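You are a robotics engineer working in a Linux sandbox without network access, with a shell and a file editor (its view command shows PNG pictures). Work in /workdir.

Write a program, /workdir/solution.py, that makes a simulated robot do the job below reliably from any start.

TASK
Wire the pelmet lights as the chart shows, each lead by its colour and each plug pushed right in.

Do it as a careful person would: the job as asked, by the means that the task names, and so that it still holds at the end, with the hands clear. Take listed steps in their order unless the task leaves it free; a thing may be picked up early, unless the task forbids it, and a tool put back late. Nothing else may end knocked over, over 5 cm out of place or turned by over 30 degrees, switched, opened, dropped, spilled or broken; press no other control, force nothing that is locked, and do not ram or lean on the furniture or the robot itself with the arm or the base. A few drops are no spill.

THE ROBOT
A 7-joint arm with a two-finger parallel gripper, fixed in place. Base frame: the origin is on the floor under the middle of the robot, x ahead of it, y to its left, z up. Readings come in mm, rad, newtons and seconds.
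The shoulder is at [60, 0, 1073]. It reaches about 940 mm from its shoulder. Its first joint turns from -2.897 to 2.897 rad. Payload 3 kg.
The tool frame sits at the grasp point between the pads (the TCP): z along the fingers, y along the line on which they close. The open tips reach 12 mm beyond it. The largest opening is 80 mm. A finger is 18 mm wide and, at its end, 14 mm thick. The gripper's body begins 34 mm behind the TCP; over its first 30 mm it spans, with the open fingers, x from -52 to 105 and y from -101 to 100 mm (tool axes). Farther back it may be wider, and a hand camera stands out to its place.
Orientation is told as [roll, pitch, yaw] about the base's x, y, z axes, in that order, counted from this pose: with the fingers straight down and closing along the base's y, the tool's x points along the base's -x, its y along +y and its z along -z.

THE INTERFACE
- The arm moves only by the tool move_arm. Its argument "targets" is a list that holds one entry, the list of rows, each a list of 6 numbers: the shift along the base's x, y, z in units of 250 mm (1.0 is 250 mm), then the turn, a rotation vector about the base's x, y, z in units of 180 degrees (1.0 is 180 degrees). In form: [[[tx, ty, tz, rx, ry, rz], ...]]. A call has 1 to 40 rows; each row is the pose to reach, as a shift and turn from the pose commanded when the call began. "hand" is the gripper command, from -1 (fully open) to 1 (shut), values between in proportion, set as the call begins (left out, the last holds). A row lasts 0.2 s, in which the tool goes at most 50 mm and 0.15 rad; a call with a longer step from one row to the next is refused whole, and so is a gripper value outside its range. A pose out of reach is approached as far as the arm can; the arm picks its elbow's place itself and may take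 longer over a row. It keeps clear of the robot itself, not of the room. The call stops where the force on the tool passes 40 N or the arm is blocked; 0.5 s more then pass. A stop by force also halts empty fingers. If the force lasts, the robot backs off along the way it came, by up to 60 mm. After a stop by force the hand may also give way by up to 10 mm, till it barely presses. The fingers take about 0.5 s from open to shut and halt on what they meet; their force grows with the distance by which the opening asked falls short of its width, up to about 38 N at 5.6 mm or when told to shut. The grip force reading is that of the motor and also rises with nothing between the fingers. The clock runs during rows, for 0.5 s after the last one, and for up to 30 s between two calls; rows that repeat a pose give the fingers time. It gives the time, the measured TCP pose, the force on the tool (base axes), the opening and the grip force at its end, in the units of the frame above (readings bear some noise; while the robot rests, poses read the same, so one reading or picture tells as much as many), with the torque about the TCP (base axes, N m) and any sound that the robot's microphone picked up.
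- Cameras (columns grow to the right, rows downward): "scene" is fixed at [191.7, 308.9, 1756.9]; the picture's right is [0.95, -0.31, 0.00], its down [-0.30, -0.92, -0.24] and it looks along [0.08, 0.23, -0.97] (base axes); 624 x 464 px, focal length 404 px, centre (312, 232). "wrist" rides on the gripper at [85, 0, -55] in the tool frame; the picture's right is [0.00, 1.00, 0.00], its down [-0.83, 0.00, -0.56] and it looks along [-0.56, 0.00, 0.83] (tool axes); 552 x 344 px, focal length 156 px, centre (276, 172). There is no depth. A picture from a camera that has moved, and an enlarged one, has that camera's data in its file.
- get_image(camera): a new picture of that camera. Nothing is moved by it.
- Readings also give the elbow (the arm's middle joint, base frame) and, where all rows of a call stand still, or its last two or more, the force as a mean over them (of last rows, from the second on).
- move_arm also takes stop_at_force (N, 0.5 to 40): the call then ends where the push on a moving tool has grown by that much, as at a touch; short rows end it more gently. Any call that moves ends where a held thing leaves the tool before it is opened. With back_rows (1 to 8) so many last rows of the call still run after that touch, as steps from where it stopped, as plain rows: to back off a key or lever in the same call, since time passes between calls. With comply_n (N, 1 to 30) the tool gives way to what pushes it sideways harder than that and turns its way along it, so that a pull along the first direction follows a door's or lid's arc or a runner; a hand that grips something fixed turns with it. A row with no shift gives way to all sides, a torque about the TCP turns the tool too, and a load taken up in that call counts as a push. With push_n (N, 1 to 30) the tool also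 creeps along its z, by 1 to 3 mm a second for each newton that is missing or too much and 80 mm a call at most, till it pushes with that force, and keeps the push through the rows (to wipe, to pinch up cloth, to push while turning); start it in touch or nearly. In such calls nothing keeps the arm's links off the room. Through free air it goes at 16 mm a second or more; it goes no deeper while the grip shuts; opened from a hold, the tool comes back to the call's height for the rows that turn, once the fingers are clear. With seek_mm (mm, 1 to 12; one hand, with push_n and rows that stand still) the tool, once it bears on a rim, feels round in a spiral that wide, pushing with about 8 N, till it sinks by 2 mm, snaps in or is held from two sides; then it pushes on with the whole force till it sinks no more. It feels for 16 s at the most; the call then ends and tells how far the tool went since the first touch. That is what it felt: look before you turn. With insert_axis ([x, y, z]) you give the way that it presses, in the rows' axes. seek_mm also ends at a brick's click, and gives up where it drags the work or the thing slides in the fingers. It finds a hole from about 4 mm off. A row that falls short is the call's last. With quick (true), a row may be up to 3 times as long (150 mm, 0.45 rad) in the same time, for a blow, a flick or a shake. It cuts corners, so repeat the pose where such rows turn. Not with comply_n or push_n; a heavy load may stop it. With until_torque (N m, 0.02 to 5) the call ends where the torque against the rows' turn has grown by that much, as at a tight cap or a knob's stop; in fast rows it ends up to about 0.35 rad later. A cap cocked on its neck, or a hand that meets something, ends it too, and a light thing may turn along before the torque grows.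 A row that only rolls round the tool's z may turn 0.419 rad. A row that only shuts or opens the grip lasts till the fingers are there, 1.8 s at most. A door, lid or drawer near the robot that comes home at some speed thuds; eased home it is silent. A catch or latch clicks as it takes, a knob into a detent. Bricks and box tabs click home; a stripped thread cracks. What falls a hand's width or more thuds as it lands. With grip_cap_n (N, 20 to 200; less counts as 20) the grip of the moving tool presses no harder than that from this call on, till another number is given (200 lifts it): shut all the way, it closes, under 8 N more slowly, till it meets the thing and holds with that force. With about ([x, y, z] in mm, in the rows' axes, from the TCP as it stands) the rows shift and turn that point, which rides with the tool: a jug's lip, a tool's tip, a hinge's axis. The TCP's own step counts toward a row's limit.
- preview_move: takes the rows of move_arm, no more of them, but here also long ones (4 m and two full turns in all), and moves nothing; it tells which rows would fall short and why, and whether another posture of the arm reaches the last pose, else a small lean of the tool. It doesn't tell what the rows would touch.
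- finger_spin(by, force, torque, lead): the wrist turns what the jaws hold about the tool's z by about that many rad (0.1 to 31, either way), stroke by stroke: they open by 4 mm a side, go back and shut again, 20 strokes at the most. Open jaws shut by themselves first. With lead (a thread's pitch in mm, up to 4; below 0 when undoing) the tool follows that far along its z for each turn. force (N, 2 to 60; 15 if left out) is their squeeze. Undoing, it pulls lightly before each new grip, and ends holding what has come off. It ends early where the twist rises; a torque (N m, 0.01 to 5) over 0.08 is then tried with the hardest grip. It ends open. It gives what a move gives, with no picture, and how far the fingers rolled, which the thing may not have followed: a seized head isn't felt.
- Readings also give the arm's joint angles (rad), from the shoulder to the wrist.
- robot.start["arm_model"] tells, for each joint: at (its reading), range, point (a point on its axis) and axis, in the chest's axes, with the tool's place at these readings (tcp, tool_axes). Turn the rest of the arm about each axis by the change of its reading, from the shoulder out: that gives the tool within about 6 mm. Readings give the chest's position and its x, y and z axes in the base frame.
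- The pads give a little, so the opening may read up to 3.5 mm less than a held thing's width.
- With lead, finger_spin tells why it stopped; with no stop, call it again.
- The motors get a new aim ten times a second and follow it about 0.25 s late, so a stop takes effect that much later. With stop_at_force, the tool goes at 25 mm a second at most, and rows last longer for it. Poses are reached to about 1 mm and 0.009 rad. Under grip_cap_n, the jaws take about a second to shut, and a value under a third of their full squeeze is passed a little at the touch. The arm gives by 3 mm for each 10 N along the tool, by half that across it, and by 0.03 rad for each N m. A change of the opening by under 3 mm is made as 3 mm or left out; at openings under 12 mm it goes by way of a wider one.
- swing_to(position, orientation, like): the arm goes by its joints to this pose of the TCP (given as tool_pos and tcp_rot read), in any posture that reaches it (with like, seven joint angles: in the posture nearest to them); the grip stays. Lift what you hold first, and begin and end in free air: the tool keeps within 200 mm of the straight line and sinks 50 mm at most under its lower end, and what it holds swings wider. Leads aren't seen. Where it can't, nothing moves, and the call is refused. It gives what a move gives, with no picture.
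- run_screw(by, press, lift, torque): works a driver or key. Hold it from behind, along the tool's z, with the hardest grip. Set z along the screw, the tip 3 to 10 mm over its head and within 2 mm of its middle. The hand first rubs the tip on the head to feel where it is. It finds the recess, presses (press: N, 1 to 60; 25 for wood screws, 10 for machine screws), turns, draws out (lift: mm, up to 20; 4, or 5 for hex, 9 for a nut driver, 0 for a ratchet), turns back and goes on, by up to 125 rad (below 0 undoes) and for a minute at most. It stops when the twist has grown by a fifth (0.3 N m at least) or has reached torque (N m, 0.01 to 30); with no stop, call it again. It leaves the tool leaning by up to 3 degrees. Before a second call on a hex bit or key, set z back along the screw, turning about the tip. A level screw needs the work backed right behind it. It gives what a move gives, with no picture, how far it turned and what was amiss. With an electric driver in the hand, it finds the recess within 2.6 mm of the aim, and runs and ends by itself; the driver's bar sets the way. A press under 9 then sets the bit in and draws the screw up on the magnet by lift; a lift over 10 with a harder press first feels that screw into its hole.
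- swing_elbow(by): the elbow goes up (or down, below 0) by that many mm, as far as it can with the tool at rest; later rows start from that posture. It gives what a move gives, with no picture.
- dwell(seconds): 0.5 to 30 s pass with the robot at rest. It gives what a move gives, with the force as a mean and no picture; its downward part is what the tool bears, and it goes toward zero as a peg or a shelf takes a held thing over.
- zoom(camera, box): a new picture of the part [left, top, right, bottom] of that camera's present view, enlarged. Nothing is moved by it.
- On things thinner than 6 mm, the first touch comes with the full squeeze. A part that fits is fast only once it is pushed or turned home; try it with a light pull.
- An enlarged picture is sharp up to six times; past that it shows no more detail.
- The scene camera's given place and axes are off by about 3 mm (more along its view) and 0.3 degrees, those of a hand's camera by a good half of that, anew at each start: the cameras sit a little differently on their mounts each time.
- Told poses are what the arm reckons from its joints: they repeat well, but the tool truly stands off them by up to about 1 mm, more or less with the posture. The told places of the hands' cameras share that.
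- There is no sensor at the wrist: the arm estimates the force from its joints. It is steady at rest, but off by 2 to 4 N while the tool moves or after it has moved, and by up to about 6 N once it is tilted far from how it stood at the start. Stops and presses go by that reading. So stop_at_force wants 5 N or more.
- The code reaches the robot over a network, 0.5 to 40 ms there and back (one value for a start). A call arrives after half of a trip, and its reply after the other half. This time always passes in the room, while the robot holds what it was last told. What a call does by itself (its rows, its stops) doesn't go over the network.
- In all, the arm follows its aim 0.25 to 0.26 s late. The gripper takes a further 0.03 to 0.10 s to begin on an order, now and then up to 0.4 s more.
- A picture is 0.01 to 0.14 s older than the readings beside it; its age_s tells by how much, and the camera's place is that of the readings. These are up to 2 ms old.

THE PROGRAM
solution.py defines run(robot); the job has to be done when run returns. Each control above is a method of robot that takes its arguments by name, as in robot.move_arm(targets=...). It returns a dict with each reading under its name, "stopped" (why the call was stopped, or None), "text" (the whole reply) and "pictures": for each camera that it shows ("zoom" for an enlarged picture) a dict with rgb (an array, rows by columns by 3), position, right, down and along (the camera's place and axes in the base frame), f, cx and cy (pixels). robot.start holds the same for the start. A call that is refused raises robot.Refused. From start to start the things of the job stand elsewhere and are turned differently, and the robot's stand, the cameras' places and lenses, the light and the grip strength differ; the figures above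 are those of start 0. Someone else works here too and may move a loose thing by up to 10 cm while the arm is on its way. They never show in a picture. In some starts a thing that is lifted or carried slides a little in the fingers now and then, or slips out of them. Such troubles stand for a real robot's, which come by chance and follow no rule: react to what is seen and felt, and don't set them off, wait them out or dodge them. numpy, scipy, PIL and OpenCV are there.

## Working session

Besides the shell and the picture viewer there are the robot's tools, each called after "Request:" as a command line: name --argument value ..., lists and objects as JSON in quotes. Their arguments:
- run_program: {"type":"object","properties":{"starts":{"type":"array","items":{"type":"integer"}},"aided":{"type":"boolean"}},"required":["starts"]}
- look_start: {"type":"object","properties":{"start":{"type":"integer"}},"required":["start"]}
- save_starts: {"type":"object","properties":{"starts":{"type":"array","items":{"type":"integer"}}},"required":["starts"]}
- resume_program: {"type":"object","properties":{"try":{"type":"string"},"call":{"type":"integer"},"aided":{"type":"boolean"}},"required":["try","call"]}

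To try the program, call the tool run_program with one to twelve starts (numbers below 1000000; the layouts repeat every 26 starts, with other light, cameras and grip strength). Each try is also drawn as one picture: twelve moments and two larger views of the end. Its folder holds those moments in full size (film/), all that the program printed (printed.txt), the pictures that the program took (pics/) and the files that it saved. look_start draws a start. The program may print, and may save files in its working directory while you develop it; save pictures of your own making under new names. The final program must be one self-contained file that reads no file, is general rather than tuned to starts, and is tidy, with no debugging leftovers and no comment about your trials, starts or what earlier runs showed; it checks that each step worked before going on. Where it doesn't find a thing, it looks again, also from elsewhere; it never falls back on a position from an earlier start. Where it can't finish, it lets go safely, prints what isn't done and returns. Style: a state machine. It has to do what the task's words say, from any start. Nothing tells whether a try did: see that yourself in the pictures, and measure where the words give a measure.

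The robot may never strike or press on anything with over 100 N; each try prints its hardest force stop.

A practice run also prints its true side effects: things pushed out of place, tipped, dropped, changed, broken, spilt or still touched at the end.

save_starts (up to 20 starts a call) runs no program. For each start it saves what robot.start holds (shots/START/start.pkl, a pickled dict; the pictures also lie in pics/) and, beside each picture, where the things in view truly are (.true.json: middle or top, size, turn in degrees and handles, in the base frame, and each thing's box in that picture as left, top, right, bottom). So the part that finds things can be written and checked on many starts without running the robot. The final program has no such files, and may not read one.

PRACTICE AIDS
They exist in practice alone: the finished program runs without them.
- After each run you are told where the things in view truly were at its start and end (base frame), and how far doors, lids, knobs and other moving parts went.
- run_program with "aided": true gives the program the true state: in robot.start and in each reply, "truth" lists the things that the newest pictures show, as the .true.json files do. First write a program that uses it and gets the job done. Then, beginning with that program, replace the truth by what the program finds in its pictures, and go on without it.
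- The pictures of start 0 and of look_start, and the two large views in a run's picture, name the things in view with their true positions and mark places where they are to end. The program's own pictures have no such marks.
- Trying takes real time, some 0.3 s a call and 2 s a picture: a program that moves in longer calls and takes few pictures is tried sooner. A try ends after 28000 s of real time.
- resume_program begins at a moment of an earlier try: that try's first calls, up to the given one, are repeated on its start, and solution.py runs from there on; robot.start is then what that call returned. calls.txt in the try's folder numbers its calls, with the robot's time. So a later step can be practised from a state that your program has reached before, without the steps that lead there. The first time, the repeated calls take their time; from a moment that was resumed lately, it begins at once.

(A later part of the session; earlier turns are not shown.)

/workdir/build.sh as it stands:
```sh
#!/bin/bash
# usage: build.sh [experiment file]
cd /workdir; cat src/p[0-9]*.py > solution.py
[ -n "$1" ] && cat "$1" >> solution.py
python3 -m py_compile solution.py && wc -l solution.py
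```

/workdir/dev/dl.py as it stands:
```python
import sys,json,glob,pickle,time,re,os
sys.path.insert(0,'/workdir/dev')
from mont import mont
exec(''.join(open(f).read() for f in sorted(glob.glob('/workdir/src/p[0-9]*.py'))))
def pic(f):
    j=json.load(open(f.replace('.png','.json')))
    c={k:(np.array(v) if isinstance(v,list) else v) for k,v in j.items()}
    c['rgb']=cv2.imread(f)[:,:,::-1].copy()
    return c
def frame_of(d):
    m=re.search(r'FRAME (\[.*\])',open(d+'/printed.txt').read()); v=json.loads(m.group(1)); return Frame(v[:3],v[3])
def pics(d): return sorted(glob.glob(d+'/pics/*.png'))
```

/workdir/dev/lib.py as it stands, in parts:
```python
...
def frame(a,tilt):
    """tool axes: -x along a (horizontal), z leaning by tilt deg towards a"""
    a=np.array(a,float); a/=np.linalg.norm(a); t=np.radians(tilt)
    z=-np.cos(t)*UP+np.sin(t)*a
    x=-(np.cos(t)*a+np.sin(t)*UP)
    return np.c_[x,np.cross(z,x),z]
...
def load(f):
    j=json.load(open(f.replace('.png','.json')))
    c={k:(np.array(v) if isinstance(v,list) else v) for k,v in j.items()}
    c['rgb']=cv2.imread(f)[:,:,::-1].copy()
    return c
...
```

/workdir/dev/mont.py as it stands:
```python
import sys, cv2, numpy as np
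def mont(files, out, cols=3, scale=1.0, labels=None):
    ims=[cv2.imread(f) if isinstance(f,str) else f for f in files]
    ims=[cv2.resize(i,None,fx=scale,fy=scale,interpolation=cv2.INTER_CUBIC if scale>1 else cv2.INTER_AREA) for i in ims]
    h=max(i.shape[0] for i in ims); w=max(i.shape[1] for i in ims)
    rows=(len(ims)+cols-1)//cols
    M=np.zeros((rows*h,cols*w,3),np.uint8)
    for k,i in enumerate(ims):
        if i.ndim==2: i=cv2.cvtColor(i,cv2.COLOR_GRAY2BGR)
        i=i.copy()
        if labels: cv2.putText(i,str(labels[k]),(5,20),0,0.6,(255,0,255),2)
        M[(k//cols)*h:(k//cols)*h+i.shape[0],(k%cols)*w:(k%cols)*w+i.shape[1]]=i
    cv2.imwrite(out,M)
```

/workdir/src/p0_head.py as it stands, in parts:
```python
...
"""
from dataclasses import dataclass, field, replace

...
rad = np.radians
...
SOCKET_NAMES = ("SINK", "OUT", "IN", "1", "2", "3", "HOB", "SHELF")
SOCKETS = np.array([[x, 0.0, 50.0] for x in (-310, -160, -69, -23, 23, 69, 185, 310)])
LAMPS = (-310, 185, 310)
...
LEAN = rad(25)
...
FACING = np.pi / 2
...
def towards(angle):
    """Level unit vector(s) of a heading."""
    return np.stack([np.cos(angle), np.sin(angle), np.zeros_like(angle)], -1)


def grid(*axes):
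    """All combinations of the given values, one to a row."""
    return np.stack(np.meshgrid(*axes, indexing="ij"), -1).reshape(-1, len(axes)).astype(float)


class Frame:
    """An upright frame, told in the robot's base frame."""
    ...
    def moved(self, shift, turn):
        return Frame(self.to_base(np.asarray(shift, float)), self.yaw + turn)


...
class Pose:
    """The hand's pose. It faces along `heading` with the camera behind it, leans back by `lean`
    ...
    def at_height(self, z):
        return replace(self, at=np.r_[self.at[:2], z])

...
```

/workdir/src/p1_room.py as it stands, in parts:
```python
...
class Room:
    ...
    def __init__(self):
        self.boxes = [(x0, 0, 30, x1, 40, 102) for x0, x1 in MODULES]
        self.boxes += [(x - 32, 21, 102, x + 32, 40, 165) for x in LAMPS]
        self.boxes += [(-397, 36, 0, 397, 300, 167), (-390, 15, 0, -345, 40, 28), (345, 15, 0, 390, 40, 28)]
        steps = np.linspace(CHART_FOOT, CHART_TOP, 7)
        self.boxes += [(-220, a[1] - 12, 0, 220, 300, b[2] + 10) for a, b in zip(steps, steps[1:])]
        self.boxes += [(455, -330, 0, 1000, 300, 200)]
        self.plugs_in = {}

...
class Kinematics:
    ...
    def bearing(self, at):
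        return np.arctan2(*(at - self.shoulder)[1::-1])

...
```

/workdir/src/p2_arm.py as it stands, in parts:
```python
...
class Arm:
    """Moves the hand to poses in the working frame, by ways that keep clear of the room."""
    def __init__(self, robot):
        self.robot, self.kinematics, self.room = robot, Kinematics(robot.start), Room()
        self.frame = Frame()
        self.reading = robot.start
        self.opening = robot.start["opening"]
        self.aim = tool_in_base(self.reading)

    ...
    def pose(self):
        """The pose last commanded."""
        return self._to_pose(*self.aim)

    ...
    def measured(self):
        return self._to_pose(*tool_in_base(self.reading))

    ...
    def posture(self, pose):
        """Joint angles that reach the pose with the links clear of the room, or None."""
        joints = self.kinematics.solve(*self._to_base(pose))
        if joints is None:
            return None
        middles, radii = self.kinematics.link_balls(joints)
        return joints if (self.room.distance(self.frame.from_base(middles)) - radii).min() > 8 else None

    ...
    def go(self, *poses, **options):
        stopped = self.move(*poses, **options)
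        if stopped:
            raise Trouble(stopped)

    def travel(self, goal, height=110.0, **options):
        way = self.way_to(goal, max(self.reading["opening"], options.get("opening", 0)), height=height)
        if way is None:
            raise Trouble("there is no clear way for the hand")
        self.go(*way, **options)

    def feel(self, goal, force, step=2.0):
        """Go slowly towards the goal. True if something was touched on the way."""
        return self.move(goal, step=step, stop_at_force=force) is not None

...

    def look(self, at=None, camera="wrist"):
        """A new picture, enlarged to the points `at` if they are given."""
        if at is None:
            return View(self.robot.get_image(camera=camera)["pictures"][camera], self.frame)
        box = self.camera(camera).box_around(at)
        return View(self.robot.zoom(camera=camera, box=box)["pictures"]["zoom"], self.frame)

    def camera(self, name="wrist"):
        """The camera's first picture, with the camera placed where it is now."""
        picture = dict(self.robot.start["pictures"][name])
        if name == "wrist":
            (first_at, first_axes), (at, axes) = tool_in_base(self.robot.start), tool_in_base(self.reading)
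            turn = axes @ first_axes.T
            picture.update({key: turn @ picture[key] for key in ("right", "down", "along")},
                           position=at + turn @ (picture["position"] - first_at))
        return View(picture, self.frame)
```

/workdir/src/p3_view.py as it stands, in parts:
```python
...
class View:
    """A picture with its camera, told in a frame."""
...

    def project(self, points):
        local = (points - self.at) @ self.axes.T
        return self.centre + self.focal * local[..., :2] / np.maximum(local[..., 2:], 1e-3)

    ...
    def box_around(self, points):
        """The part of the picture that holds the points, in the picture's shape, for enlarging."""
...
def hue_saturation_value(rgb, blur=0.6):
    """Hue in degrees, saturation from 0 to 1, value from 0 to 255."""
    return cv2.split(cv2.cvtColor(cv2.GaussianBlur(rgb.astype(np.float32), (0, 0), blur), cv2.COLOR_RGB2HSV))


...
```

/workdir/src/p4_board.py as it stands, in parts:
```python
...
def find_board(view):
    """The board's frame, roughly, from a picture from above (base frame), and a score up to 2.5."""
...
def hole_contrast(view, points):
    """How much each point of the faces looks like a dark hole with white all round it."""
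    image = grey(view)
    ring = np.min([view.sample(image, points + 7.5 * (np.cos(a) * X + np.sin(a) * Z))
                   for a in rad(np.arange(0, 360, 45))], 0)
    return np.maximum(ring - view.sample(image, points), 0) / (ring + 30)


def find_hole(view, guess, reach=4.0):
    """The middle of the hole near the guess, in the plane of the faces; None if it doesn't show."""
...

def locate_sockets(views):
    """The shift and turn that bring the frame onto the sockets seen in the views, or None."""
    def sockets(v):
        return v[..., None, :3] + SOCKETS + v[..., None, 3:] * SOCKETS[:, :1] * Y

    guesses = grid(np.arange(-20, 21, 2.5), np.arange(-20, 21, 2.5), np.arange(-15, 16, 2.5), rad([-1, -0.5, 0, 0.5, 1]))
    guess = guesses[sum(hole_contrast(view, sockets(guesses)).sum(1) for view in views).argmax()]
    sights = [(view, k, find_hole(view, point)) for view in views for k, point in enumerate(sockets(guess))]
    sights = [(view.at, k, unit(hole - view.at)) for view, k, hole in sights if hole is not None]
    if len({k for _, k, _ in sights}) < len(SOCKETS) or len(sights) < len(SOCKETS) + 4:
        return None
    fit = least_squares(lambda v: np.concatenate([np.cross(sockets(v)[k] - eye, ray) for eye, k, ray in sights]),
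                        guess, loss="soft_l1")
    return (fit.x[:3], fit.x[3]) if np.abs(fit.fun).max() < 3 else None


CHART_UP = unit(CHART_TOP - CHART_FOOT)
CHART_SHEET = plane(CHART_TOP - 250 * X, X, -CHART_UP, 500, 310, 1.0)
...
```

View /workdir/dev/m0.png

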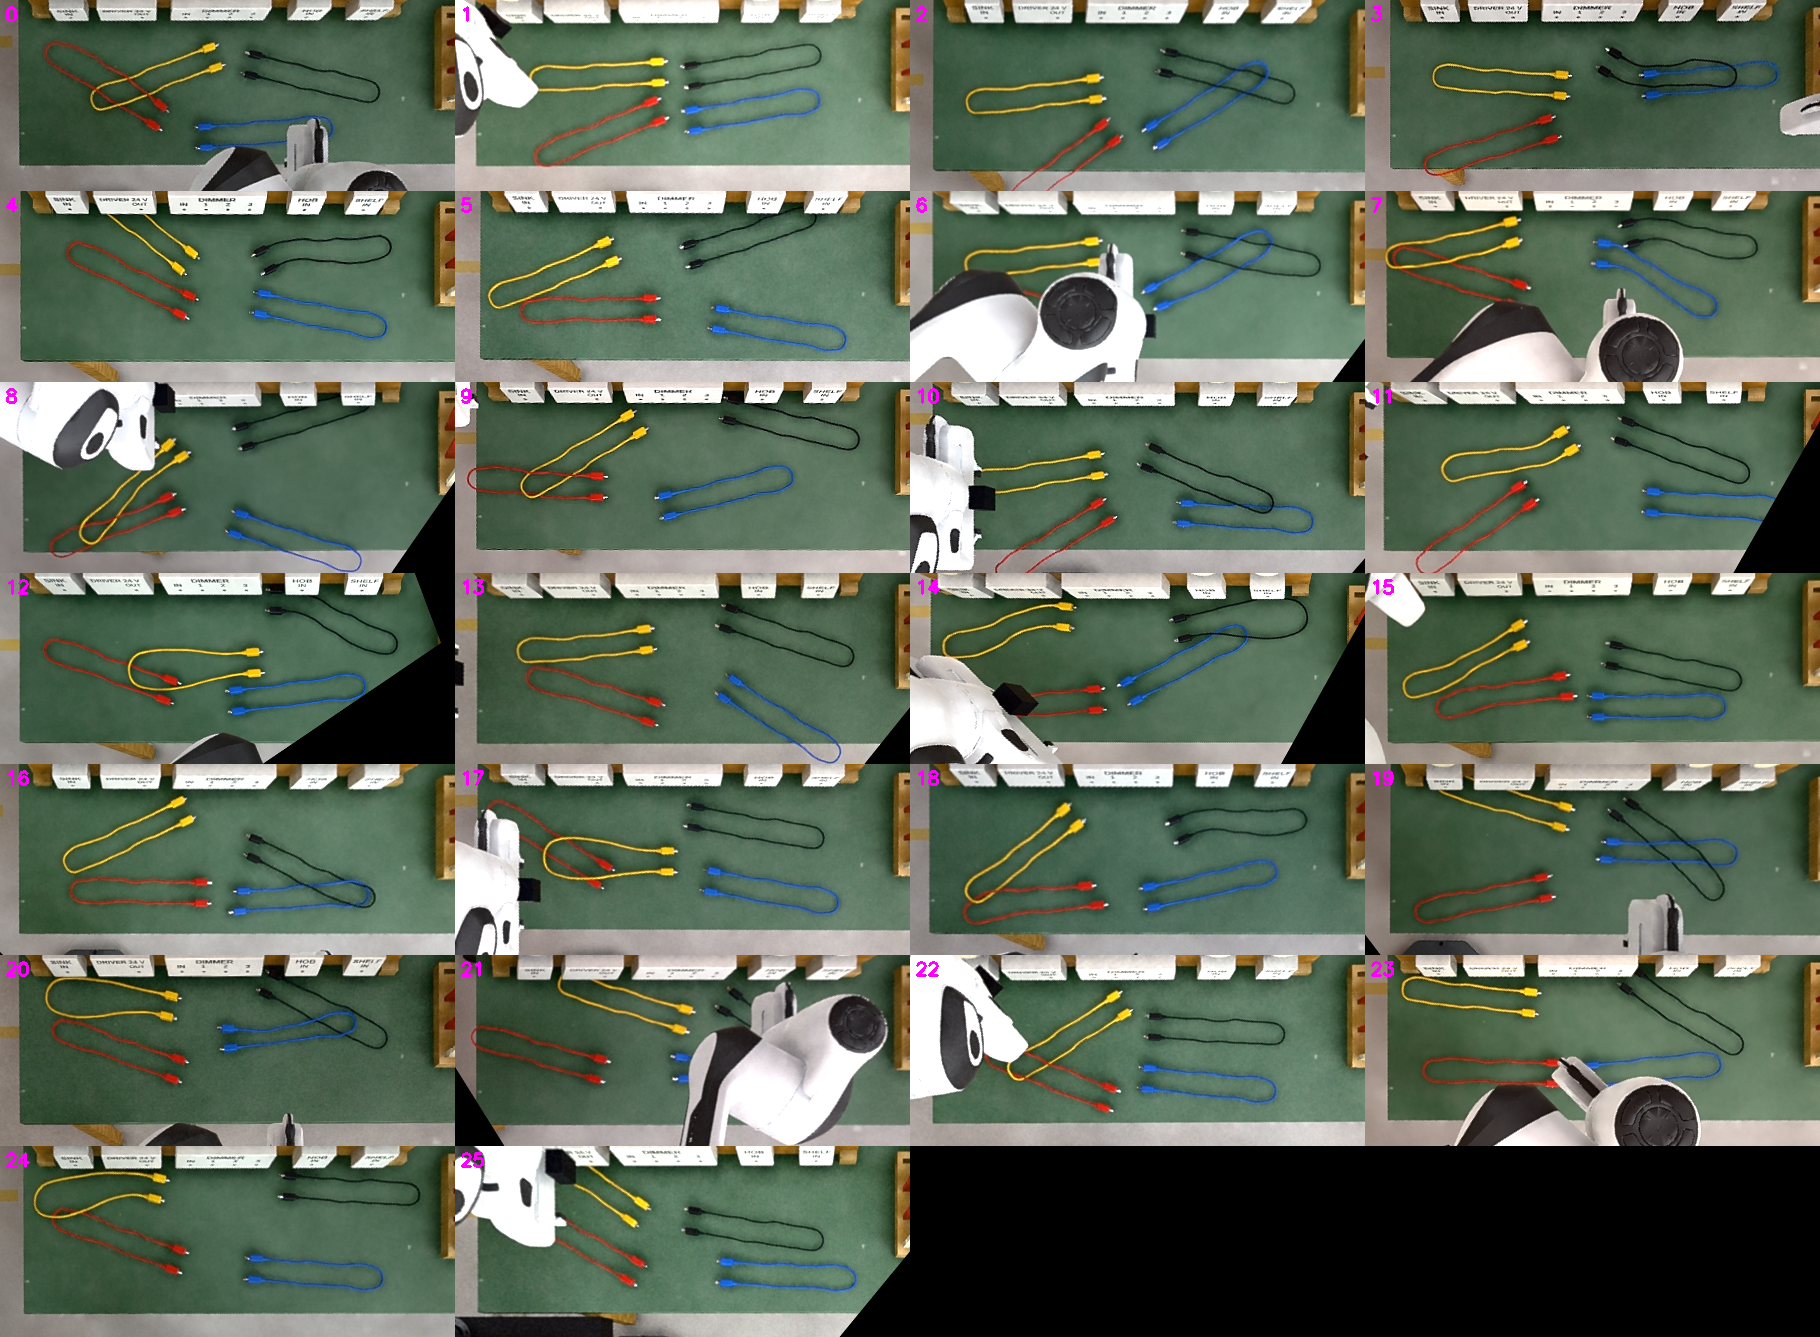

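```bash
cd /workdir && python3 - <<'E'
s=open('src/p3_view.py').read()
s=s.replace('''    def project(self, points):''','''    def corrected(self, error):
        """The same picture, its camera shifted and turned in its own axes by the six numbers."""
        view = copy(self)
        view.at = self.at + error[:3] @ self.axes
        view.axes = Rotation.from_rotvec(error[3:]).as_matrix() @ self.axes
        return view

    def project(self, points):''')
open('src/p3_view.py','w').write(s)
s=open('src/p0_head.py').read()
s=s.replace('from dataclasses import','from copy import copy\nfrom dataclasses import')
open('src/p0_head.py','w').write(s)
s=open('src/p2_arm.py').read()
s=s.replace('''        self.frame = Frame()
''','''        self.frame = Frame()
        self.camera_errors = {"wrist": np.zeros(6), "scene": np.zeros(6)}
''')
i=s.index('    def look(self'); j=s.index('    def camera(self')
s=s[:i]+'''    def look(self, at=None, camera="wrist"):
        """A new picture, enlarged to the points `at` if they are given."""
        if at is None:
            picture = self.robot.get_image(camera=camera)["pictures"][camera]
        else:
            picture = self.robot.zoom(camera=camera, box=self.camera(camera).box_around(at))["pictures"]["zoom"]
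        return View(picture, self.frame).corrected(self.camera_errors[camera])

'''+s[j:]
open('src/p2_arm.py','w').write(s)
s=open('src/p4_board.py').read()
i=s.index('def locate_sockets'); j=s.index('CHART_UP =')
s=s[:i]+'''def sockets_moved(by):
    """The sockets of a board that is shifted and a little turned (x, y, z, turn)."""
    return by[..., None, :3] + SOCKETS + by[..., None, 3:] * SOCKETS[:, :1] * Y


def locate_sockets(views):
    """How the board stands in the frame (shift, turn) and how the camera sits on its mount, or None."""
    near = np.arange(-20, 21, 2.5)
    guesses = grid(near, near, near[2:-2], rad([-1, -0.5, 0, 0.5, 1]))
    guess = guesses[sum(hole_contrast(view, sockets_moved(guesses)).sum(1) for view in views).argmax()]
    sights = []
    for view in views:
        holes = {k: find_hole(view, point, 5) for k, point in enumerate(sockets_moved(guess))}
        holes = {k: view.project(hole) for k, hole in holes.items() if hole is not None}
        if holes:
            sights.append((view, list(holes), np.array(list(holes.values()))))
    seen = [k for _, ks, _ in sights for k in ks]
    if len(set(seen)) < len(SOCKETS) or len(seen) < 1.5 * len(SOCKETS):
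        return None

    def misses(v):
        true_views = [(view.corrected(v[4:]), ks, pixels) for view, ks, pixels in sights]
        rays = [np.cross(sockets_moved(v[:4])[ks] - view.at, view.rays(pixels)) for view, ks, pixels in true_views]
        return np.r_[np.vstack(rays).ravel(), v[4:7] / 4, v[7:] / rad(0.25)]

    fit = least_squares(misses, np.r_[guess, np.zeros(6)], loss="soft_l1", x_scale="jac")
    return (fit.x[:4], fit.x[4:]) if np.percentile(np.abs(fit.fun), 95) < 2 else None


'''+s[j:]
open('src/p4_board.py','w').write(s)
E
cat > dev/x2.py <<'E'
def run(robot):
    import time,json
    t0=time.time()
    arm=Arm(robot)
    F,s=find_board(View(robot.start['pictures']['scene'],Frame()))
    if s<1.8:
        p=arm.pose; b=arm.kinematics.bearing(p.at)+0.8
        arm.go(p.at_height(1250),Pose(arm.kinematics.shoulder*[1,1,0]+380*towards(b)+1250*Z,p.heading+0.8))
        F,s=find_board(arm.look(camera='scene'))
    arm.frame=F
    print('ROUGH',json.dumps([*arm.frame.origin,arm.frame.yaw]))
    views=[]
    for x,y,z,h,l in ((-170,-130,130,0,25),(-60,-150,140,55,10),(-110,-120,170,0,-20),(110,-120,170,0,-20),(60,-150,140,-55,10),(170,-130,130,0,25)):
        p=Pose(np.array([x,y,z],float),FACING+rad(h),rad(l))
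        try:
            arm.travel(p,height=140); views.append(arm.look())
        except Trouble as e: print(x,y,z,e)
    r=locate_sockets(views); print(r)
    arm.frame=F.moved(r[0][:3],r[0][3]); print('FRAME',json.dumps([*arm.frame.origin,arm.frame.yaw]))
    arm.camera_errors['wrist']=r[1]; print('CAM',json.dumps(list(r[1])))
    arm.look(arm.measured.at+grid([-45,45],[-10,10],[-10,10]))
    for x in (250,0,-250):
        arm.travel(Pose(np.array([x,-122,290.]),FACING,rad(-15)))
        arm.look(grid([x-290,x+290],[-335,30],[0]))
    arm.travel(Pose(np.array([-380,-280,40.]),FACING,0),opening=20)
    arm.feel(arm.pose.at_height(5),6,1); print('touch',arm.measured.at,arm.reading['force'])
    arm.go(arm.pose.at_height(100))
    print(arm.reading['time'],time.time()-t0)
E
./build.sh dev/x2.py
```

```text
568 solution.py
```

Request:
run_program --starts '[3,7,9,12,14,19,20,23]'

```text
start 3: the program crashed; ended at 28 s after 17 calls; force stops 0; side effects: none; picture: runs/010_start3/film.png
truly, at the start (base frame, mm): black lead middle [580.0, 122.0, 743.0]; black plug middle [585.0, 285.0, 747.0], turned 66.0 degrees; black plug middle [625.0, 262.0, 747.0], turned -14.0 degrees; red lead middle [413.0, 560.0, 743.0]; red plug middle [436.0, 402.0, 747.0], turned -177.0 degrees; red plug middle [480.0, 415.0, 747.0], turned -164.0 degrees; blue lead middle [572.0, 27.0, 743.0]; blue plug middle [533.0, 182.0, 747.0], turned 172.0 degrees; blue plug middle [579.0, 186.0, 747.0], turned -163.0 degrees; yellow lead middle [568.0, 539.0, 743.0]; yellow plug middle [532.0, 383.0, 747.0], turned 173.0 degrees; yellow plug middle [578.0, 380.0, 747.0], turned 18.0 degrees; fir board middle [515.0, -195.0, 824.0], turned -90.0 degrees; heart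 board middle [575.0, -195.0, 824.0], turned -90.0 degrees; heart board middle [515.0, -265.0, 824.0], turned -90.0 degrees; heart board middle [635.0, -195.0, 824.0], turned -90.0 degrees
truly, at the end (base frame, mm): black lead middle [580.0, 122.0, 743.0]; black plug middle [585.0, 285.0, 747.0], turned 66.0 degrees; black plug middle [625.0, 262.0, 747.0], turned -14.0 degrees; red lead middle [413.0, 560.0, 743.0]; red plug middle [436.0, 402.0, 747.0], turned -177.0 degrees; red plug middle [480.0, 415.0, 747.0], turned -164.0 degrees; blue lead middle [572.0, 27.0, 743.0]; blue plug middle [533.0, 182.0, 747.0], turned 172.0 degrees; blue plug middle [579.0, 186.0, 747.0], turned -163.0 degrees; yellow lead middle [568.0, 539.0, 743.0]; yellow plug middle [532.0, 383.0, 747.0], turned 173.0 degrees; yellow plug middle [578.0, 380.0, 747.0], turned 18.0 degrees; wiring chart middle [860.0, 317.0, 1013.0], turned -89.0 degrees
ROUGH [683.2511092796653, 321.3510926200242, 740.0, -1.5685973214789843]
(array([-2.47255125, -0.30008571,  0.85505574, -0.00248157]), array([-3.72457954e-01,  2.69650551e+00,  4.36297590e+00,  3.92954188e-04,
       -2.86160769e-04, -5.31481980e-05]))
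FRAME [682.9455871503413, 323.82297800057296, 740.8550557376121, -1.5710788876727058]
CAM [-0.37245795432463974, 2.6965055095039534, 4.362975899381574, 0.00039295418822256936, -0.0002861607689769245, -5.314819800897085e-05]
Traceback (most recent call last):
  File "solution.py", line 563, in run
    arm.travel(Pose(np.array([x,-122,290.]),FACING,rad(-15)))
    ~~~~~~~~~~^^^^^^^^^^^^^^^^^^^^^^^^^^^^^^^^^^^^^^^^^^^^^^^
  File "solution.py", line 329, in travel
    raise Trouble("there is no clear way for the hand")
<run_path>.Trouble: there is no clear way for the hand

start 7: the program ran to its end; ended at 43 s after 22 calls; force stops 0; side effects: none; picture: runs/010_start7/film.png
truly, at the start (base frame, mm): black lead middle [583.0, 584.0, 743.0]; black plug middle [435.0, 572.0, 747.0], turned -127.0 degrees; black plug middle [423.0, 616.0, 747.0], turned -180.0 degrees; red lead middle [29.0, 509.0, 743.0]; red plug middle [171.0, 439.0, 747.0], turned -72.0 degrees; red plug middle [187.0, 482.0, 747.0], turned -121.0 degrees; blue lead middle [509.0, 485.0, 742.0]; blue plug middle [366.0, 526.0, 747.0], turned -168.0 degrees; blue plug middle [371.0, 572.0, 747.0], turned 136.0 degrees; yellow lead middle [15.0, 561.0, 744.0]; yellow plug middle [171.0, 574.0, 747.0], turned 89.0 degrees; yellow plug middle [166.0, 619.0, 747.0], turned 116.0 degrees
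truly, at the end (base frame, mm): black lead middle [583.0, 584.0, 743.0]; black plug middle [435.0, 572.0, 747.0], turned -127.0 degrees; black plug middle [423.0, 616.0, 747.0], turned -180.0 degrees; red lead middle [29.0, 509.0, 743.0]; red plug middle [171.0, 439.0, 747.0], turned -72.0 degrees; red plug middle [187.0, 482.0, 747.0], turned -121.0 degrees; blue lead middle [509.0, 485.0, 742.0]; blue plug middle [366.0, 526.0, 747.0], turned -168.0 degrees; blue plug middle [371.0, 572.0, 747.0], turned 136.0 degrees; yellow lead middle [15.0, 561.0, 744.0]; yellow plug middle [171.0, 574.0, 747.0], turned 89.0 degrees; yellow plug middle [166.0, 619.0, 747.0], turned 116.0 degrees
ROUGH [326.5955500122809, 638.621528680917, 740.0, 0.003812450991712292]
(array([-1.5250878 , -4.13562093,  1.7474966 , -0.00463218]), array([-3.10514613e-01,  8.55320443e-01,  1.60983438e-01,  4.61283930e-04,
       -1.78624389e-04,  2.75881655e-03]))
FRAME [325.08624011392385, 634.4801235015689, 741.7474966009722, -0.0008197257212114802]
CAM [-0.31051461265988933, 0.8553204429257806, 0.16098343784913494, 0.00046128393014779797, -0.00017862438870579355, 0.0027588165514472393]
touch [-379.65627771 -280.69143179   10.5525034 ] [-1.1, 1.3, 0.1]
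43.0 69.18814826011658

start 9: the program ran to its end; ended at 43 s after 22 calls; force stops 0; side effects: none; picture: runs/010_start9/film.png
truly, at the start (base frame, mm): black lead middle [605.0, 591.0, 743.0]; black plug middle [446.0, 605.0, 747.0], turned -76.0 degrees; black plug middle [456.0, 650.0, 747.0], turned 78.0 degrees; red lead middle [0.0, 471.0, 744.0]; red plug middle [157.0, 437.0, 747.0], turned 144.0 degrees; red plug middle [158.0, 484.0, 747.0], turned -2.0 degrees; blue lead middle [463.0, 458.0, 743.0]; blue plug middle [316.0, 397.0, 747.0], turned -85.0 degrees; blue plug middle [305.0, 442.0, 747.0], turned -70.0 degrees; yellow lead middle [101.0, 516.0, 743.0]; yellow plug middle [250.0, 578.0, 747.0], turned 132.0 degrees; yellow plug middle [223.0, 615.0, 747.0], turned 124.0 degrees; wiring chart middle [325.0, 809.0, 1013.0], turned 0.0 degrees
truly, at the end (base frame, mm): black lead middle [605.0, 591.0, 743.0]; black plug middle [446.0, 605.0, 747.0], turned -76.0 degrees; black plug middle [456.0, 650.0, 747.0], turned 78.0 degrees; red lead middle [0.0, 471.0, 744.0]; red plug middle [157.0, 437.0, 747.0], turned 144.0 degrees; red plug middle [158.0, 484.0, 747.0], turned -2.0 degrees; blue lead middle [463.0, 458.0, 743.0]; blue plug middle [316.0, 397.0, 747.0], turned -85.0 degrees; blue plug middle [305.0, 442.0, 747.0], turned -70.0 degrees; yellow lead middle [101.0, 516.0, 743.0]; yellow plug middle [250.0, 578.0, 747.0], turned 132.0 degrees; yellow plug middle [223.0, 615.0, 747.0], turned 124.0 degrees
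ROUGH [324.5922093902917, 638.1588842863525, 740.0, -0.0006848032599985234]
(array([ 1.18716953e-01, -4.57198421e+00,  1.17871908e+00,  2.43299196e-03]), array([ 0.6185073 , -0.41753592,  0.49648623,  0.00113732, -0.00063383,
        0.00195845]))
FRAME [324.70779540581174, 633.5868198551308, 741.1787190777844, 0.0017481886979741476]
CAM [0.6185073048966853, -0.4175359225055258, 0.49648623015056326, 0.0011373218859811224, -0.0006338253852434415, 0.0019584514777066927]
touch [-379.49773471 -279.92381429   10.82128092] [-0.1, 1.9, 0.4]
43.0 65.5959210395813

start 12: the program ran to its end; ended at 42 s after 22 calls; force stops 0; side effects: none; picture: runs/010_start12/film.png
truly, at the start (base frame, mm): black lead middle [551.0, 633.0, 743.0]; black plug middle [404.0, 660.0, 747.0], turned -164.0 degrees; black plug middle [405.0, 706.0, 747.0], turned 160.0 degrees; red lead middle [19.0, 541.0, 743.0]; red plug middle [159.0, 466.0, 747.0], turned 82.0 degrees; red plug middle [175.0, 509.0, 747.0], turned -115.0 degrees; blue lead middle [476.0, 484.0, 743.0]; blue plug middle [323.0, 441.0, 747.0], turned -92.0 degrees; blue plug middle [317.0, 487.0, 747.0], turned -77.0 degrees; yellow lead middle [199.0, 536.0, 743.0]; yellow plug middle [356.0, 524.0, 747.0], turned -167.0 degrees; yellow plug middle [353.0, 570.0, 747.0], turned -177.0 degrees
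truly, at the end (base frame, mm): black lead middle [551.0, 633.0, 743.0]; black plug middle [404.0, 660.0, 747.0], turned -164.0 degrees; black plug middle [405.0, 706.0, 747.0], turned 160.0 degrees; red lead middle [19.0, 541.0, 743.0]; red plug middle [159.0, 466.0, 747.0], turned 82.0 degrees; red plug middle [175.0, 509.0, 747.0], turned -115.0 degrees; blue lead middle [476.0, 484.0, 743.0]; blue plug middle [323.0, 441.0, 747.0], turned -92.0 degrees; blue plug middle [317.0, 487.0, 747.0], turned -77.0 degrees; yellow lead middle [199.0, 536.0, 743.0]; yellow plug middle [356.0, 524.0, 747.0], turned -167.0 degrees; yellow plug middle [353.0, 570.0, 747.0], turned -177.0 degrees
ROUGH [271.79182314857894, 684.2490958948958, 740.0, -0.0008406228054930857]
(array([ 2.03067408e+00, -4.10145330e-01,  1.82318119e+00,  6.23375589e-04]), array([ 1.19547301e+00, -4.05477321e-01, -1.72946127e+00,  1.65987557e-03,
       -4.75154208e-04,  3.16606017e-03]))
FRAME [273.82215173310766, 683.8372436794665, 741.8231811883654, -0.0002172472160330021]
CAM [1.1954730121361996, -0.4054773208884182, -1.729461274040207, 0.0016598755723661617, -0.00047515420847940397, 0.003166060168739289]
touch [-379.66141408 -279.61973066   10.27681881] [-1.2, 1.4, 1.4]
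42.3 69.75746703147888

start 14: the program ran to its end; ended at 41 s after 22 calls; force stops 0; side effects: none; picture: runs/010_start14/film.png
truly, at the start (base frame, mm): black lead middle [706.0, 280.0, 743.0]; black plug middle [570.0, 354.0, 747.0], turned -31.0 degrees; black plug middle [593.0, 394.0, 747.0], turned 152.0 degrees; red lead middle [216.0, 500.0, 743.0]; red plug middle [322.0, 380.0, 747.0], turned 61.0 degrees; red plug middle [351.0, 415.0, 747.0], turned -129.0 degrees; blue lead middle [557.0, 310.0, 743.0]; blue plug middle [399.0, 333.0, 747.0], turned -103.0 degrees; blue plug middle [413.0, 377.0, 747.0], turned -80.0 degrees; yellow lead middle [287.0, 656.0, 743.0]; yellow plug middle [399.0, 558.0, 747.0], turned 127.0 degrees; yellow plug middle [435.0, 588.0, 747.0], turned 131.0 degrees
truly, at the end (base frame, mm): black lead middle [706.0, 280.0, 743.0]; black plug middle [570.0, 354.0, 747.0], turned -31.0 degrees; black plug middle [593.0, 394.0, 747.0], turned 152.0 degrees; red lead middle [216.0, 500.0, 743.0]; red plug middle [322.0, 380.0, 747.0], turned 61.0 degrees; red plug middle [351.0, 415.0, 747.0], turned -129.0 degrees; blue lead middle [557.0, 310.0, 743.0]; blue plug middle [399.0, 333.0, 747.0], turned -103.0 degrees; blue plug middle [413.0, 377.0, 747.0], turned -80.0 degrees; yellow lead middle [287.0, 656.0, 743.0]; yellow plug middle [399.0, 558.0, 747.0], turned 127.0 degrees; yellow plug middle [435.0, 588.0, 747.0], turned 131.0 degrees
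ROUGH [531.9002016984284, 502.9268167044453, 740.0, -0.7901758196811861]
(array([4.36345886, 1.0104794 , 1.42648194, 0.00486223]), array([-9.98572978e-01,  2.92499133e+00, -1.99483999e+00,  1.57893628e-03,
        2.72180704e-04,  2.61843306e-03]))
FRAME [535.6887791450719, 500.53777446916644, 741.4264819412765, -0.7853135902977472]
CAM [-0.9985729776259921, 2.924991334443203, -1.9948399870552596, 0.0015789362799578817, 0.0002721807038680706, 0.0026184330561309106]
touch [-380.12969039 -280.56659927   10.77351806] [0.1, 0.9, 0.1]
41.0 58.346577644348145

start 19: the program crashed; ended at 31 s after 19 calls; force stops 0; side effects: none; picture: runs/010_start19/film.png
truly, at the start (base frame, mm): black lead middle [575.0, 449.0, 744.0]; black plug middle [436.0, 535.0, 747.0], turned -18.0 degrees; black plug middle [470.0, 560.0, 747.0], turned -53.0 degrees; red lead middle [122.0, 346.0, 743.0]; red plug middle [281.0, 354.0, 747.0], turned 113.0 degrees; red plug middle [272.0, 399.0, 747.0], turned -77.0 degrees; blue lead middle [577.0, 456.0, 744.0]; blue plug middle [413.0, 440.0, 747.0], turned -7.0 degrees; blue plug middle [427.0, 477.0, 747.0], turned -3.0 degrees; yellow lead middle [166.0, 577.0, 743.0]; yellow plug middle [311.0, 510.0, 747.0], turned -109.0 degrees; yellow plug middle [324.0, 554.0, 747.0], turned 97.0 degrees
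truly, at the end (base frame, mm): black lead middle [575.0, 449.0, 744.0]; black plug middle [436.0, 535.0, 747.0], turned -18.0 degrees; black plug middle [470.0, 560.0, 747.0], turned -53.0 degrees; red lead middle [122.0, 346.0, 743.0]; red plug middle [281.0, 354.0, 747.0], turned 113.0 degrees; red plug middle [272.0, 399.0, 747.0], turned -77.0 degrees; blue lead middle [577.0, 456.0, 744.0]; blue plug middle [413.0, 440.0, 747.0], turned -7.0 degrees; blue plug middle [427.0, 477.0, 747.0], turned -3.0 degrees; yellow lead middle [166.0, 577.0, 743.0]; yellow plug middle [311.0, 510.0, 747.0], turned -109.0 degrees; yellow plug middle [324.0, 554.0, 747.0], turned 97.0 degrees; wiring chart middle [375.0, 759.0, 1013.0], turned 0.0 degrees
ROUGH [386.49696765933953, 579.9931509795897, 740.0, -0.008033154155815814]
(array([-1.26423847e+01,  4.12596914e+00,  3.56167524e+00,  8.49736689e-03]), array([ 7.72002935e-01,  1.37473204e-01, -2.43043584e+00,  3.64801942e-04,
        3.29066550e-04, -2.13542530e-03]))
FRAME [373.88813506701996, 584.2205441283747, 743.561675241627, 0.00046421273847494296]
CAM [0.7720029347543357, 0.13747320436617258, -2.4304358428173787, 0.0003648019423428686, 0.00032906654993683206, -0.0021354253012522756]
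Traceback (most recent call last):
  File "solution.py", line 565, in run
    arm.travel(Pose(np.array([-380,-280,40.]),FACING,0),opening=20)
    ~~~~~~~~~~^^^^^^^^^^^^^^^^^^^^^^^^^^^^^^^^^^^^^^^^^^^^^^^^^^^^^
  File "solution.py", line 329, in travel
    raise Trouble("there is no clear way for the hand")
<run_path>.Trouble: there is no clear way for the hand

start 20: the program ran to its end; ended at 42 s after 22 calls; force stops 0; side effects: none; picture: runs/010_start20/film.png
truly, at the start (base frame, mm): black lead middle [539.0, 608.0, 743.0]; black plug middle [387.0, 657.0, 747.0], turned -19.0 degrees; black plug middle [407.0, 698.0, 747.0], turned -178.0 degrees; red lead middle [38.0, 545.0, 743.0]; red plug middle [179.0, 470.0, 747.0], turned 82.0 degrees; red plug middle [194.0, 513.0, 747.0], turned -108.0 degrees; blue lead middle [461.0, 576.0, 744.0]; blue plug middle [308.0, 537.0, 747.0], turned -91.0 degrees; blue plug middle [303.0, 580.0, 747.0], turned -112.0 degrees; yellow lead middle [19.0, 650.0, 743.0]; yellow plug middle [168.0, 608.0, 747.0], turned 171.0 degrees; yellow plug middle [179.0, 652.0, 747.0], turned 165.0 degrees
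truly, at the end (base frame, mm): black lead middle [539.0, 608.0, 743.0]; black plug middle [387.0, 657.0, 747.0], turned -19.0 degrees; black plug middle [407.0, 698.0, 747.0], turned -178.0 degrees; red lead middle [38.0, 545.0, 743.0]; red plug middle [179.0, 470.0, 747.0], turned 82.0 degrees; red plug middle [194.0, 513.0, 747.0], turned -108.0 degrees; blue lead middle [461.0, 576.0, 744.0]; blue plug middle [308.0, 537.0, 747.0], turned -91.0 degrees; blue plug middle [303.0, 580.0, 747.0], turned -112.0 degrees; yellow lead middle [19.0, 650.0, 743.0]; yellow plug middle [168.0, 608.0, 747.0], turned 171.0 degrees; yellow plug middle [179.0, 652.0, 747.0], turned 165.0 degrees
ROUGH [269.60521894212263, 685.0822171370398, 740.0, -0.0008983165981169872]
(array([ 6.03560238e+00, -1.09154393e+00,  1.83916225e+00,  1.36402291e-03]), array([ 5.20224893e-01,  2.19627547e+00, -1.19400545e+00,  6.66796295e-05,
        1.71807280e-03, -1.65378495e-03]))
FRAME [275.63983833318775, 683.985251771214, 741.8391622478279, 0.0004657063093343887]
CAM [0.5202248933201086, 2.1962754674533906, -1.194005445798707, 6.667962954614354e-05, 0.0017180727967391887, -0.0016537849513142502]
touch [-380.27056057 -280.60818781   10.66083775] [-0.3, -0.1, 1.1]
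41.9 57.776870012283325

start 23: the program ran to its end; ended at 42 s after 22 calls; force stops 0; side effects: none; picture: runs/010_start23/film.png
truly, at the start (base frame, mm): black lead middle [749.0, 25.0, 743.0]; black plug middle [693.0, 175.0, 747.0], turned 103.0 degrees; black plug middle [738.0, 184.0, 747.0], turned -40.0 degrees; red lead middle [340.0, 273.0, 743.0]; red plug middle [432.0, 142.0, 747.0], turned 55.0 degrees; red plug middle [465.0, 174.0, 747.0], turned -136.0 degrees; blue lead middle [630.0, -8.0, 743.0]; blue plug middle [494.0, 73.0, 747.0], turned -75.0 degrees; blue plug middle [522.0, 110.0, 747.0], turned 156.0 degrees; yellow lead middle [424.0, 427.0, 743.0]; yellow plug middle [504.0, 289.0, 747.0], turned -144.0 degrees; yellow plug middle [540.0, 318.0, 747.0], turned 61.0 degrees
truly, at the end (base frame, mm): black lead middle [749.0, 25.0, 743.0]; black plug middle [693.0, 175.0, 747.0], turned 103.0 degrees; black plug middle [738.0, 184.0, 747.0], turned -40.0 degrees; red lead middle [340.0, 273.0, 743.0]; red plug middle [432.0, 142.0, 747.0], turned 55.0 degrees; red plug middle [465.0, 174.0, 747.0], turned -136.0 degrees; blue lead middle [630.0, -8.0, 743.0]; blue plug middle [494.0, 73.0, 747.0], turned -75.0 degrees; blue plug middle [522.0, 110.0, 747.0], turned 156.0 degrees; yellow lead middle [424.0, 427.0, 743.0]; yellow plug middle [504.0, 289.0, 747.0], turned -144.0 degrees; yellow plug middle [540.0, 318.0, 747.0], turned 61.0 degrees
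ROUGH [648.9713496976926, 257.76204582392927, 740.0, -0.7879548585596738]
(array([-1.93083836e+00, -6.40661968e+00,  2.19605065e+00,  1.81883409e-03]), array([-1.32137465e+00, -8.95207308e-01, -2.29313365e-01, -5.54763873e-04,
       -1.30856958e-03,  1.28242346e-03]))
FRAME [643.0678042858908, 254.61227376097509, 742.1960506459502, -0.7861360244691225]
CAM [-1.3213746501162849, -0.8952073080392211, -0.2293133648319136, -0.0005547638726789545, -0.001308569581292182, 0.0012824234599454062]
touch [-380.25637471 -279.78587617   10.00394935] [-0.7, -0.9, 0.8]
42.0 66.77947783470154
```

```bash
cd /workdir && sed -i 's/\[x, 0.0, 50.0\]/[x, 0.0, 52.0]/' src/p0_head.py && sed -i 's/(x0, 0, 30, x1, 40, 102)/(x0, 0, 30, x1, 40, 104)/; s/(x - 32, 21, 102, x + 32, 40, 165)/(x - 32, 21, 104, x + 32, 40, 167)/' src/p1_room.py && cat >> dev/dl.py <<'E'
class Fake:
    def __init__(s,i): s.start=pickle.load(open(f'/workdir/shots/{i}/start.pkl','rb'))
def fake_arm(i):
    a=Arm(Fake(i)); b=json.load(open('/workdir/dev/trueboards.json'))[str(i)]; a.frame=Frame([b[0],b[1],740],rad(b[2])); return a
E
cat > dev/a1.py <<'E'
exec(open('/workdir/dev/dl.py').read())
a=fake_arm(25); print(a.kinematics.limits.round(2).tolist())
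for i in (25,3):
    a=fake_arm(i)
    print('start',i)
    t=time.time()
    for y in (-120,-200,-280):
        print(y,'  '.join(''.join('#' if a.posture(Pose(np.array([x,y,17.]),rad(h),LEAN)) is not None else '.' for h in range(0,360,30)) for x in range(-400,401,100)))
    for y in (-120,-200,-280):
        print(y,'  '.join(''.join('#' if a.posture(Pose(np.array([x,y,110.]),rad(h),LEAN)) is not None else '.' for h in range(0,360,30)) for x in range(-400,401,100)))
    for y in (-120,-200,-280):
        print(y,'  '.join(''.join('#' if a.posture(Pose(np.array([x,y,14.]),rad(h),0)) is not None else '.' for h in range(0,360,30)) for x in range(-400,401,100)))
    print((time.time()-t)/9/12/9)
for i in range(26):
    a=fake_arm(i)
    print(i,''.join('#' if a.posture(Pose(s+[0,-18,10],FACING,LEAN)) is not None else '.' for s in SOCKETS),''.join('#' if a.posture(Pose(np.array([x,-122,290.]),FACING,rad(-15))) is not None else '.' for x in (-250,-200,-150,0,150,200,250)),end=' | ')
E
python3 dev/a1.py
```

```text
[[-2.86, 2.86], [-1.73, 1.73], [-2.86, 2.86], [0.1, 3.04], [-2.86, 2.86], [-0.58, 3.12], [-3.65, 2.08]]
start 25
-120 .#...#######  ###..######.  ##..########  ##.#######.#  ##########.#  ##########.#  #########..#  #######.#..#  ###........#
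-200 ......######  .....######.  ##...#######  #...######.#  #..#########  #########.##  #########..#  #########..#  ###.......##
-280 ......######  .....######.  .....######.  ....#######.  #..######.##  #.#######.##  #########.##  #########..#  ###.......##
-120 ...#########  ...########.  ..#########.  .#########..  ##########..  #########...  #########..#  #########..#  ####......##
-200 .....#######  .....######.  ....#######.  ....######..  .#########..  #########...  #########..#  #########..#  ####......##
-280 ........####  ........###.  .......####.  ...#.#####..  ...######...  #########...  #########..#  ########...#  ####......##
-120 ############  ############  ############  ############  ############  ############  #########.##  #########.##  ............
-200 ############  ############  ############  ############  ############  ############  ############  ############  ............
-280 ............  ............  ............  ############  ############  ############  ############  ############  ............
0.0023311376571655273
start 3
-120 ............  ...#####....  ..#######...  ..##########  ..##########  .###########  ###########.  ####.##..##.  ............
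-200 ....###.....  ..#######...  ..##########  ..##########  .###########  .###########  ###..#######  ###..##.###.  ...........#
-280 ...#####....  ..########..  #..#########  #.##########  .###########  .###..######  ###..#######  #....######.  ...........#
-120 ............  ..######....  ..########..  ..##########  ..##########  ..##########  ..#########.  .##########.  .##......##.
-200 ....###.....  ..#######...  ..##########  ..##########  ..##########  ...#########  ...#########  ...#.######.  ..##.....##.
-280 ...#####....  #.#########.  #..#########  ...#########  ...#########  ....########  ...#.#######  .....######.  .........##.
-120 ............  ............  .###########  .###########  ############  ############  ############  ############  ............
-200 ............  .###########  .###########  .###########  ############  ############  ############  ############  ............
-280 ............  ..##########  ############  ############  ############  ############  ############  ############  ............
0.0023498640629489725
0 ######## ####### | 1 ######## ####### | 2 ######## ####### | 3 .####### .###### | 4 ######## ####### | 5 ######## ####### | 6 ######## ####### | 7 ######## ####### | 8 ######## ####### | 9 ######## ####### | 10 ######## ####### | 11 ######## ####### | 12 ######## ####### | 13 ######## ####### | 14 ######## ####### | 15 ######## ####### | 16 ######## ####### | 17 ######## ####### | 18 ######## ####### | 19 ######## ####### | 20 ######## ####### | 21 ######## ####### | 22 ######## ####### | 23 ######## ####### | 24 ######## ####### | 25 ######## ####### | 
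```

```bash
cd /workdir && cat > src/p5_table.py <<'E'

# ------------------------------------------------------------------------------ leads in pictures

def lead_masks(view):
    """For each colour, where it shows on the green table; under "metal", what could be a pin."""
    rgb = cv2.GaussianBlur(view.rgb.astype(np.float32), (0, 0), 0.6)
    hue, saturation, value = hue_saturation_value(view.rgb)
    tinted = (saturation > 0.45) & (value > 28)
    masks = {"red": tinted & ((hue < 24) | (hue > 335)), "blue": tinted & (hue > 192) & (hue < 250),
             "yellow": tinted & (hue > 36) & (hue < 68)}
    green = rgb[..., 1]
    greenness = green - (rgb[..., 0] + rgb[..., 2]) / 2
    table = ((hue > 85) & (hue < 185) & (greenness > 0.12 * green + 2)).astype(np.float32)
    around = [(cv2.GaussianBlur(table * image, (0, 0), 9) + 1e-3 * np.sum(table * image) / (table.sum() + 1))
              / (cv2.GaussianBlur(table, (0, 0), 9) + 1e-3) for image in (green, greenness)]
    light, tint = green / (around[0] + 1), greenness / (around[1] + 1)
    coloured = (masks["red"] | masks["blue"] | masks["yellow"]).astype(np.uint8)
    plain = cv2.dilate(coloured, np.ones((3, 3))) == 0
    masks["black"] = plain & (light < 1.1) & (tint + 0.5 * light < 0.72) & (tint < 0.6 * light + 0.25)
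    masks["metal"] = (coloured == 0) & (light > 1.3) & (greenness < 0.12 * green)
    masks["table"] = table > 0
    return {name: mask.astype(np.float32) for name, mask in masks.items()}
E
cat >> dev/dl.py <<'E'
def cam_of(d):
    m=re.search(r'CAM (\[.*\])',open(d+'/printed.txt').read()); return np.array(json.loads(m.group(1)))
PAINT={'black':(255,0,255),'red':(0,0,255),'blue':(255,128,0),'yellow':(0,255,255),'metal':(255,255,255)}
def paint(masks,base):
    o=(base[:,:,::-1]*0.7).astype(np.uint8).copy()
    for k,c in PAINT.items():
        if k in masks: o[masks[k]>0.5]=c
    return o
E
cat > dev/a1.py <<'E'
exec(open('/workdir/dev/dl.py').read())
ims=[]
for s,k in ((7,0),(9,0),(12,0),(14,0),(19,0),(20,0),(23,0),(19,2),(12,1),(3,0),(7,1),(14,2)):
    d=f'runs/010_start{s}'; F=frame_of(d).moved([0,0,-2],0)
    z=[f for f in pics(d) if 'zoom' in f][1:]
    v=View(pic(z[k]),F).corrected(cam_of(d))
    ims.append(paint(lead_masks(v),v.rgb))
mont(ims,'dev/m0.png',3,1.1)
E
python3 dev/a1.py
```

```text
(no output)
```

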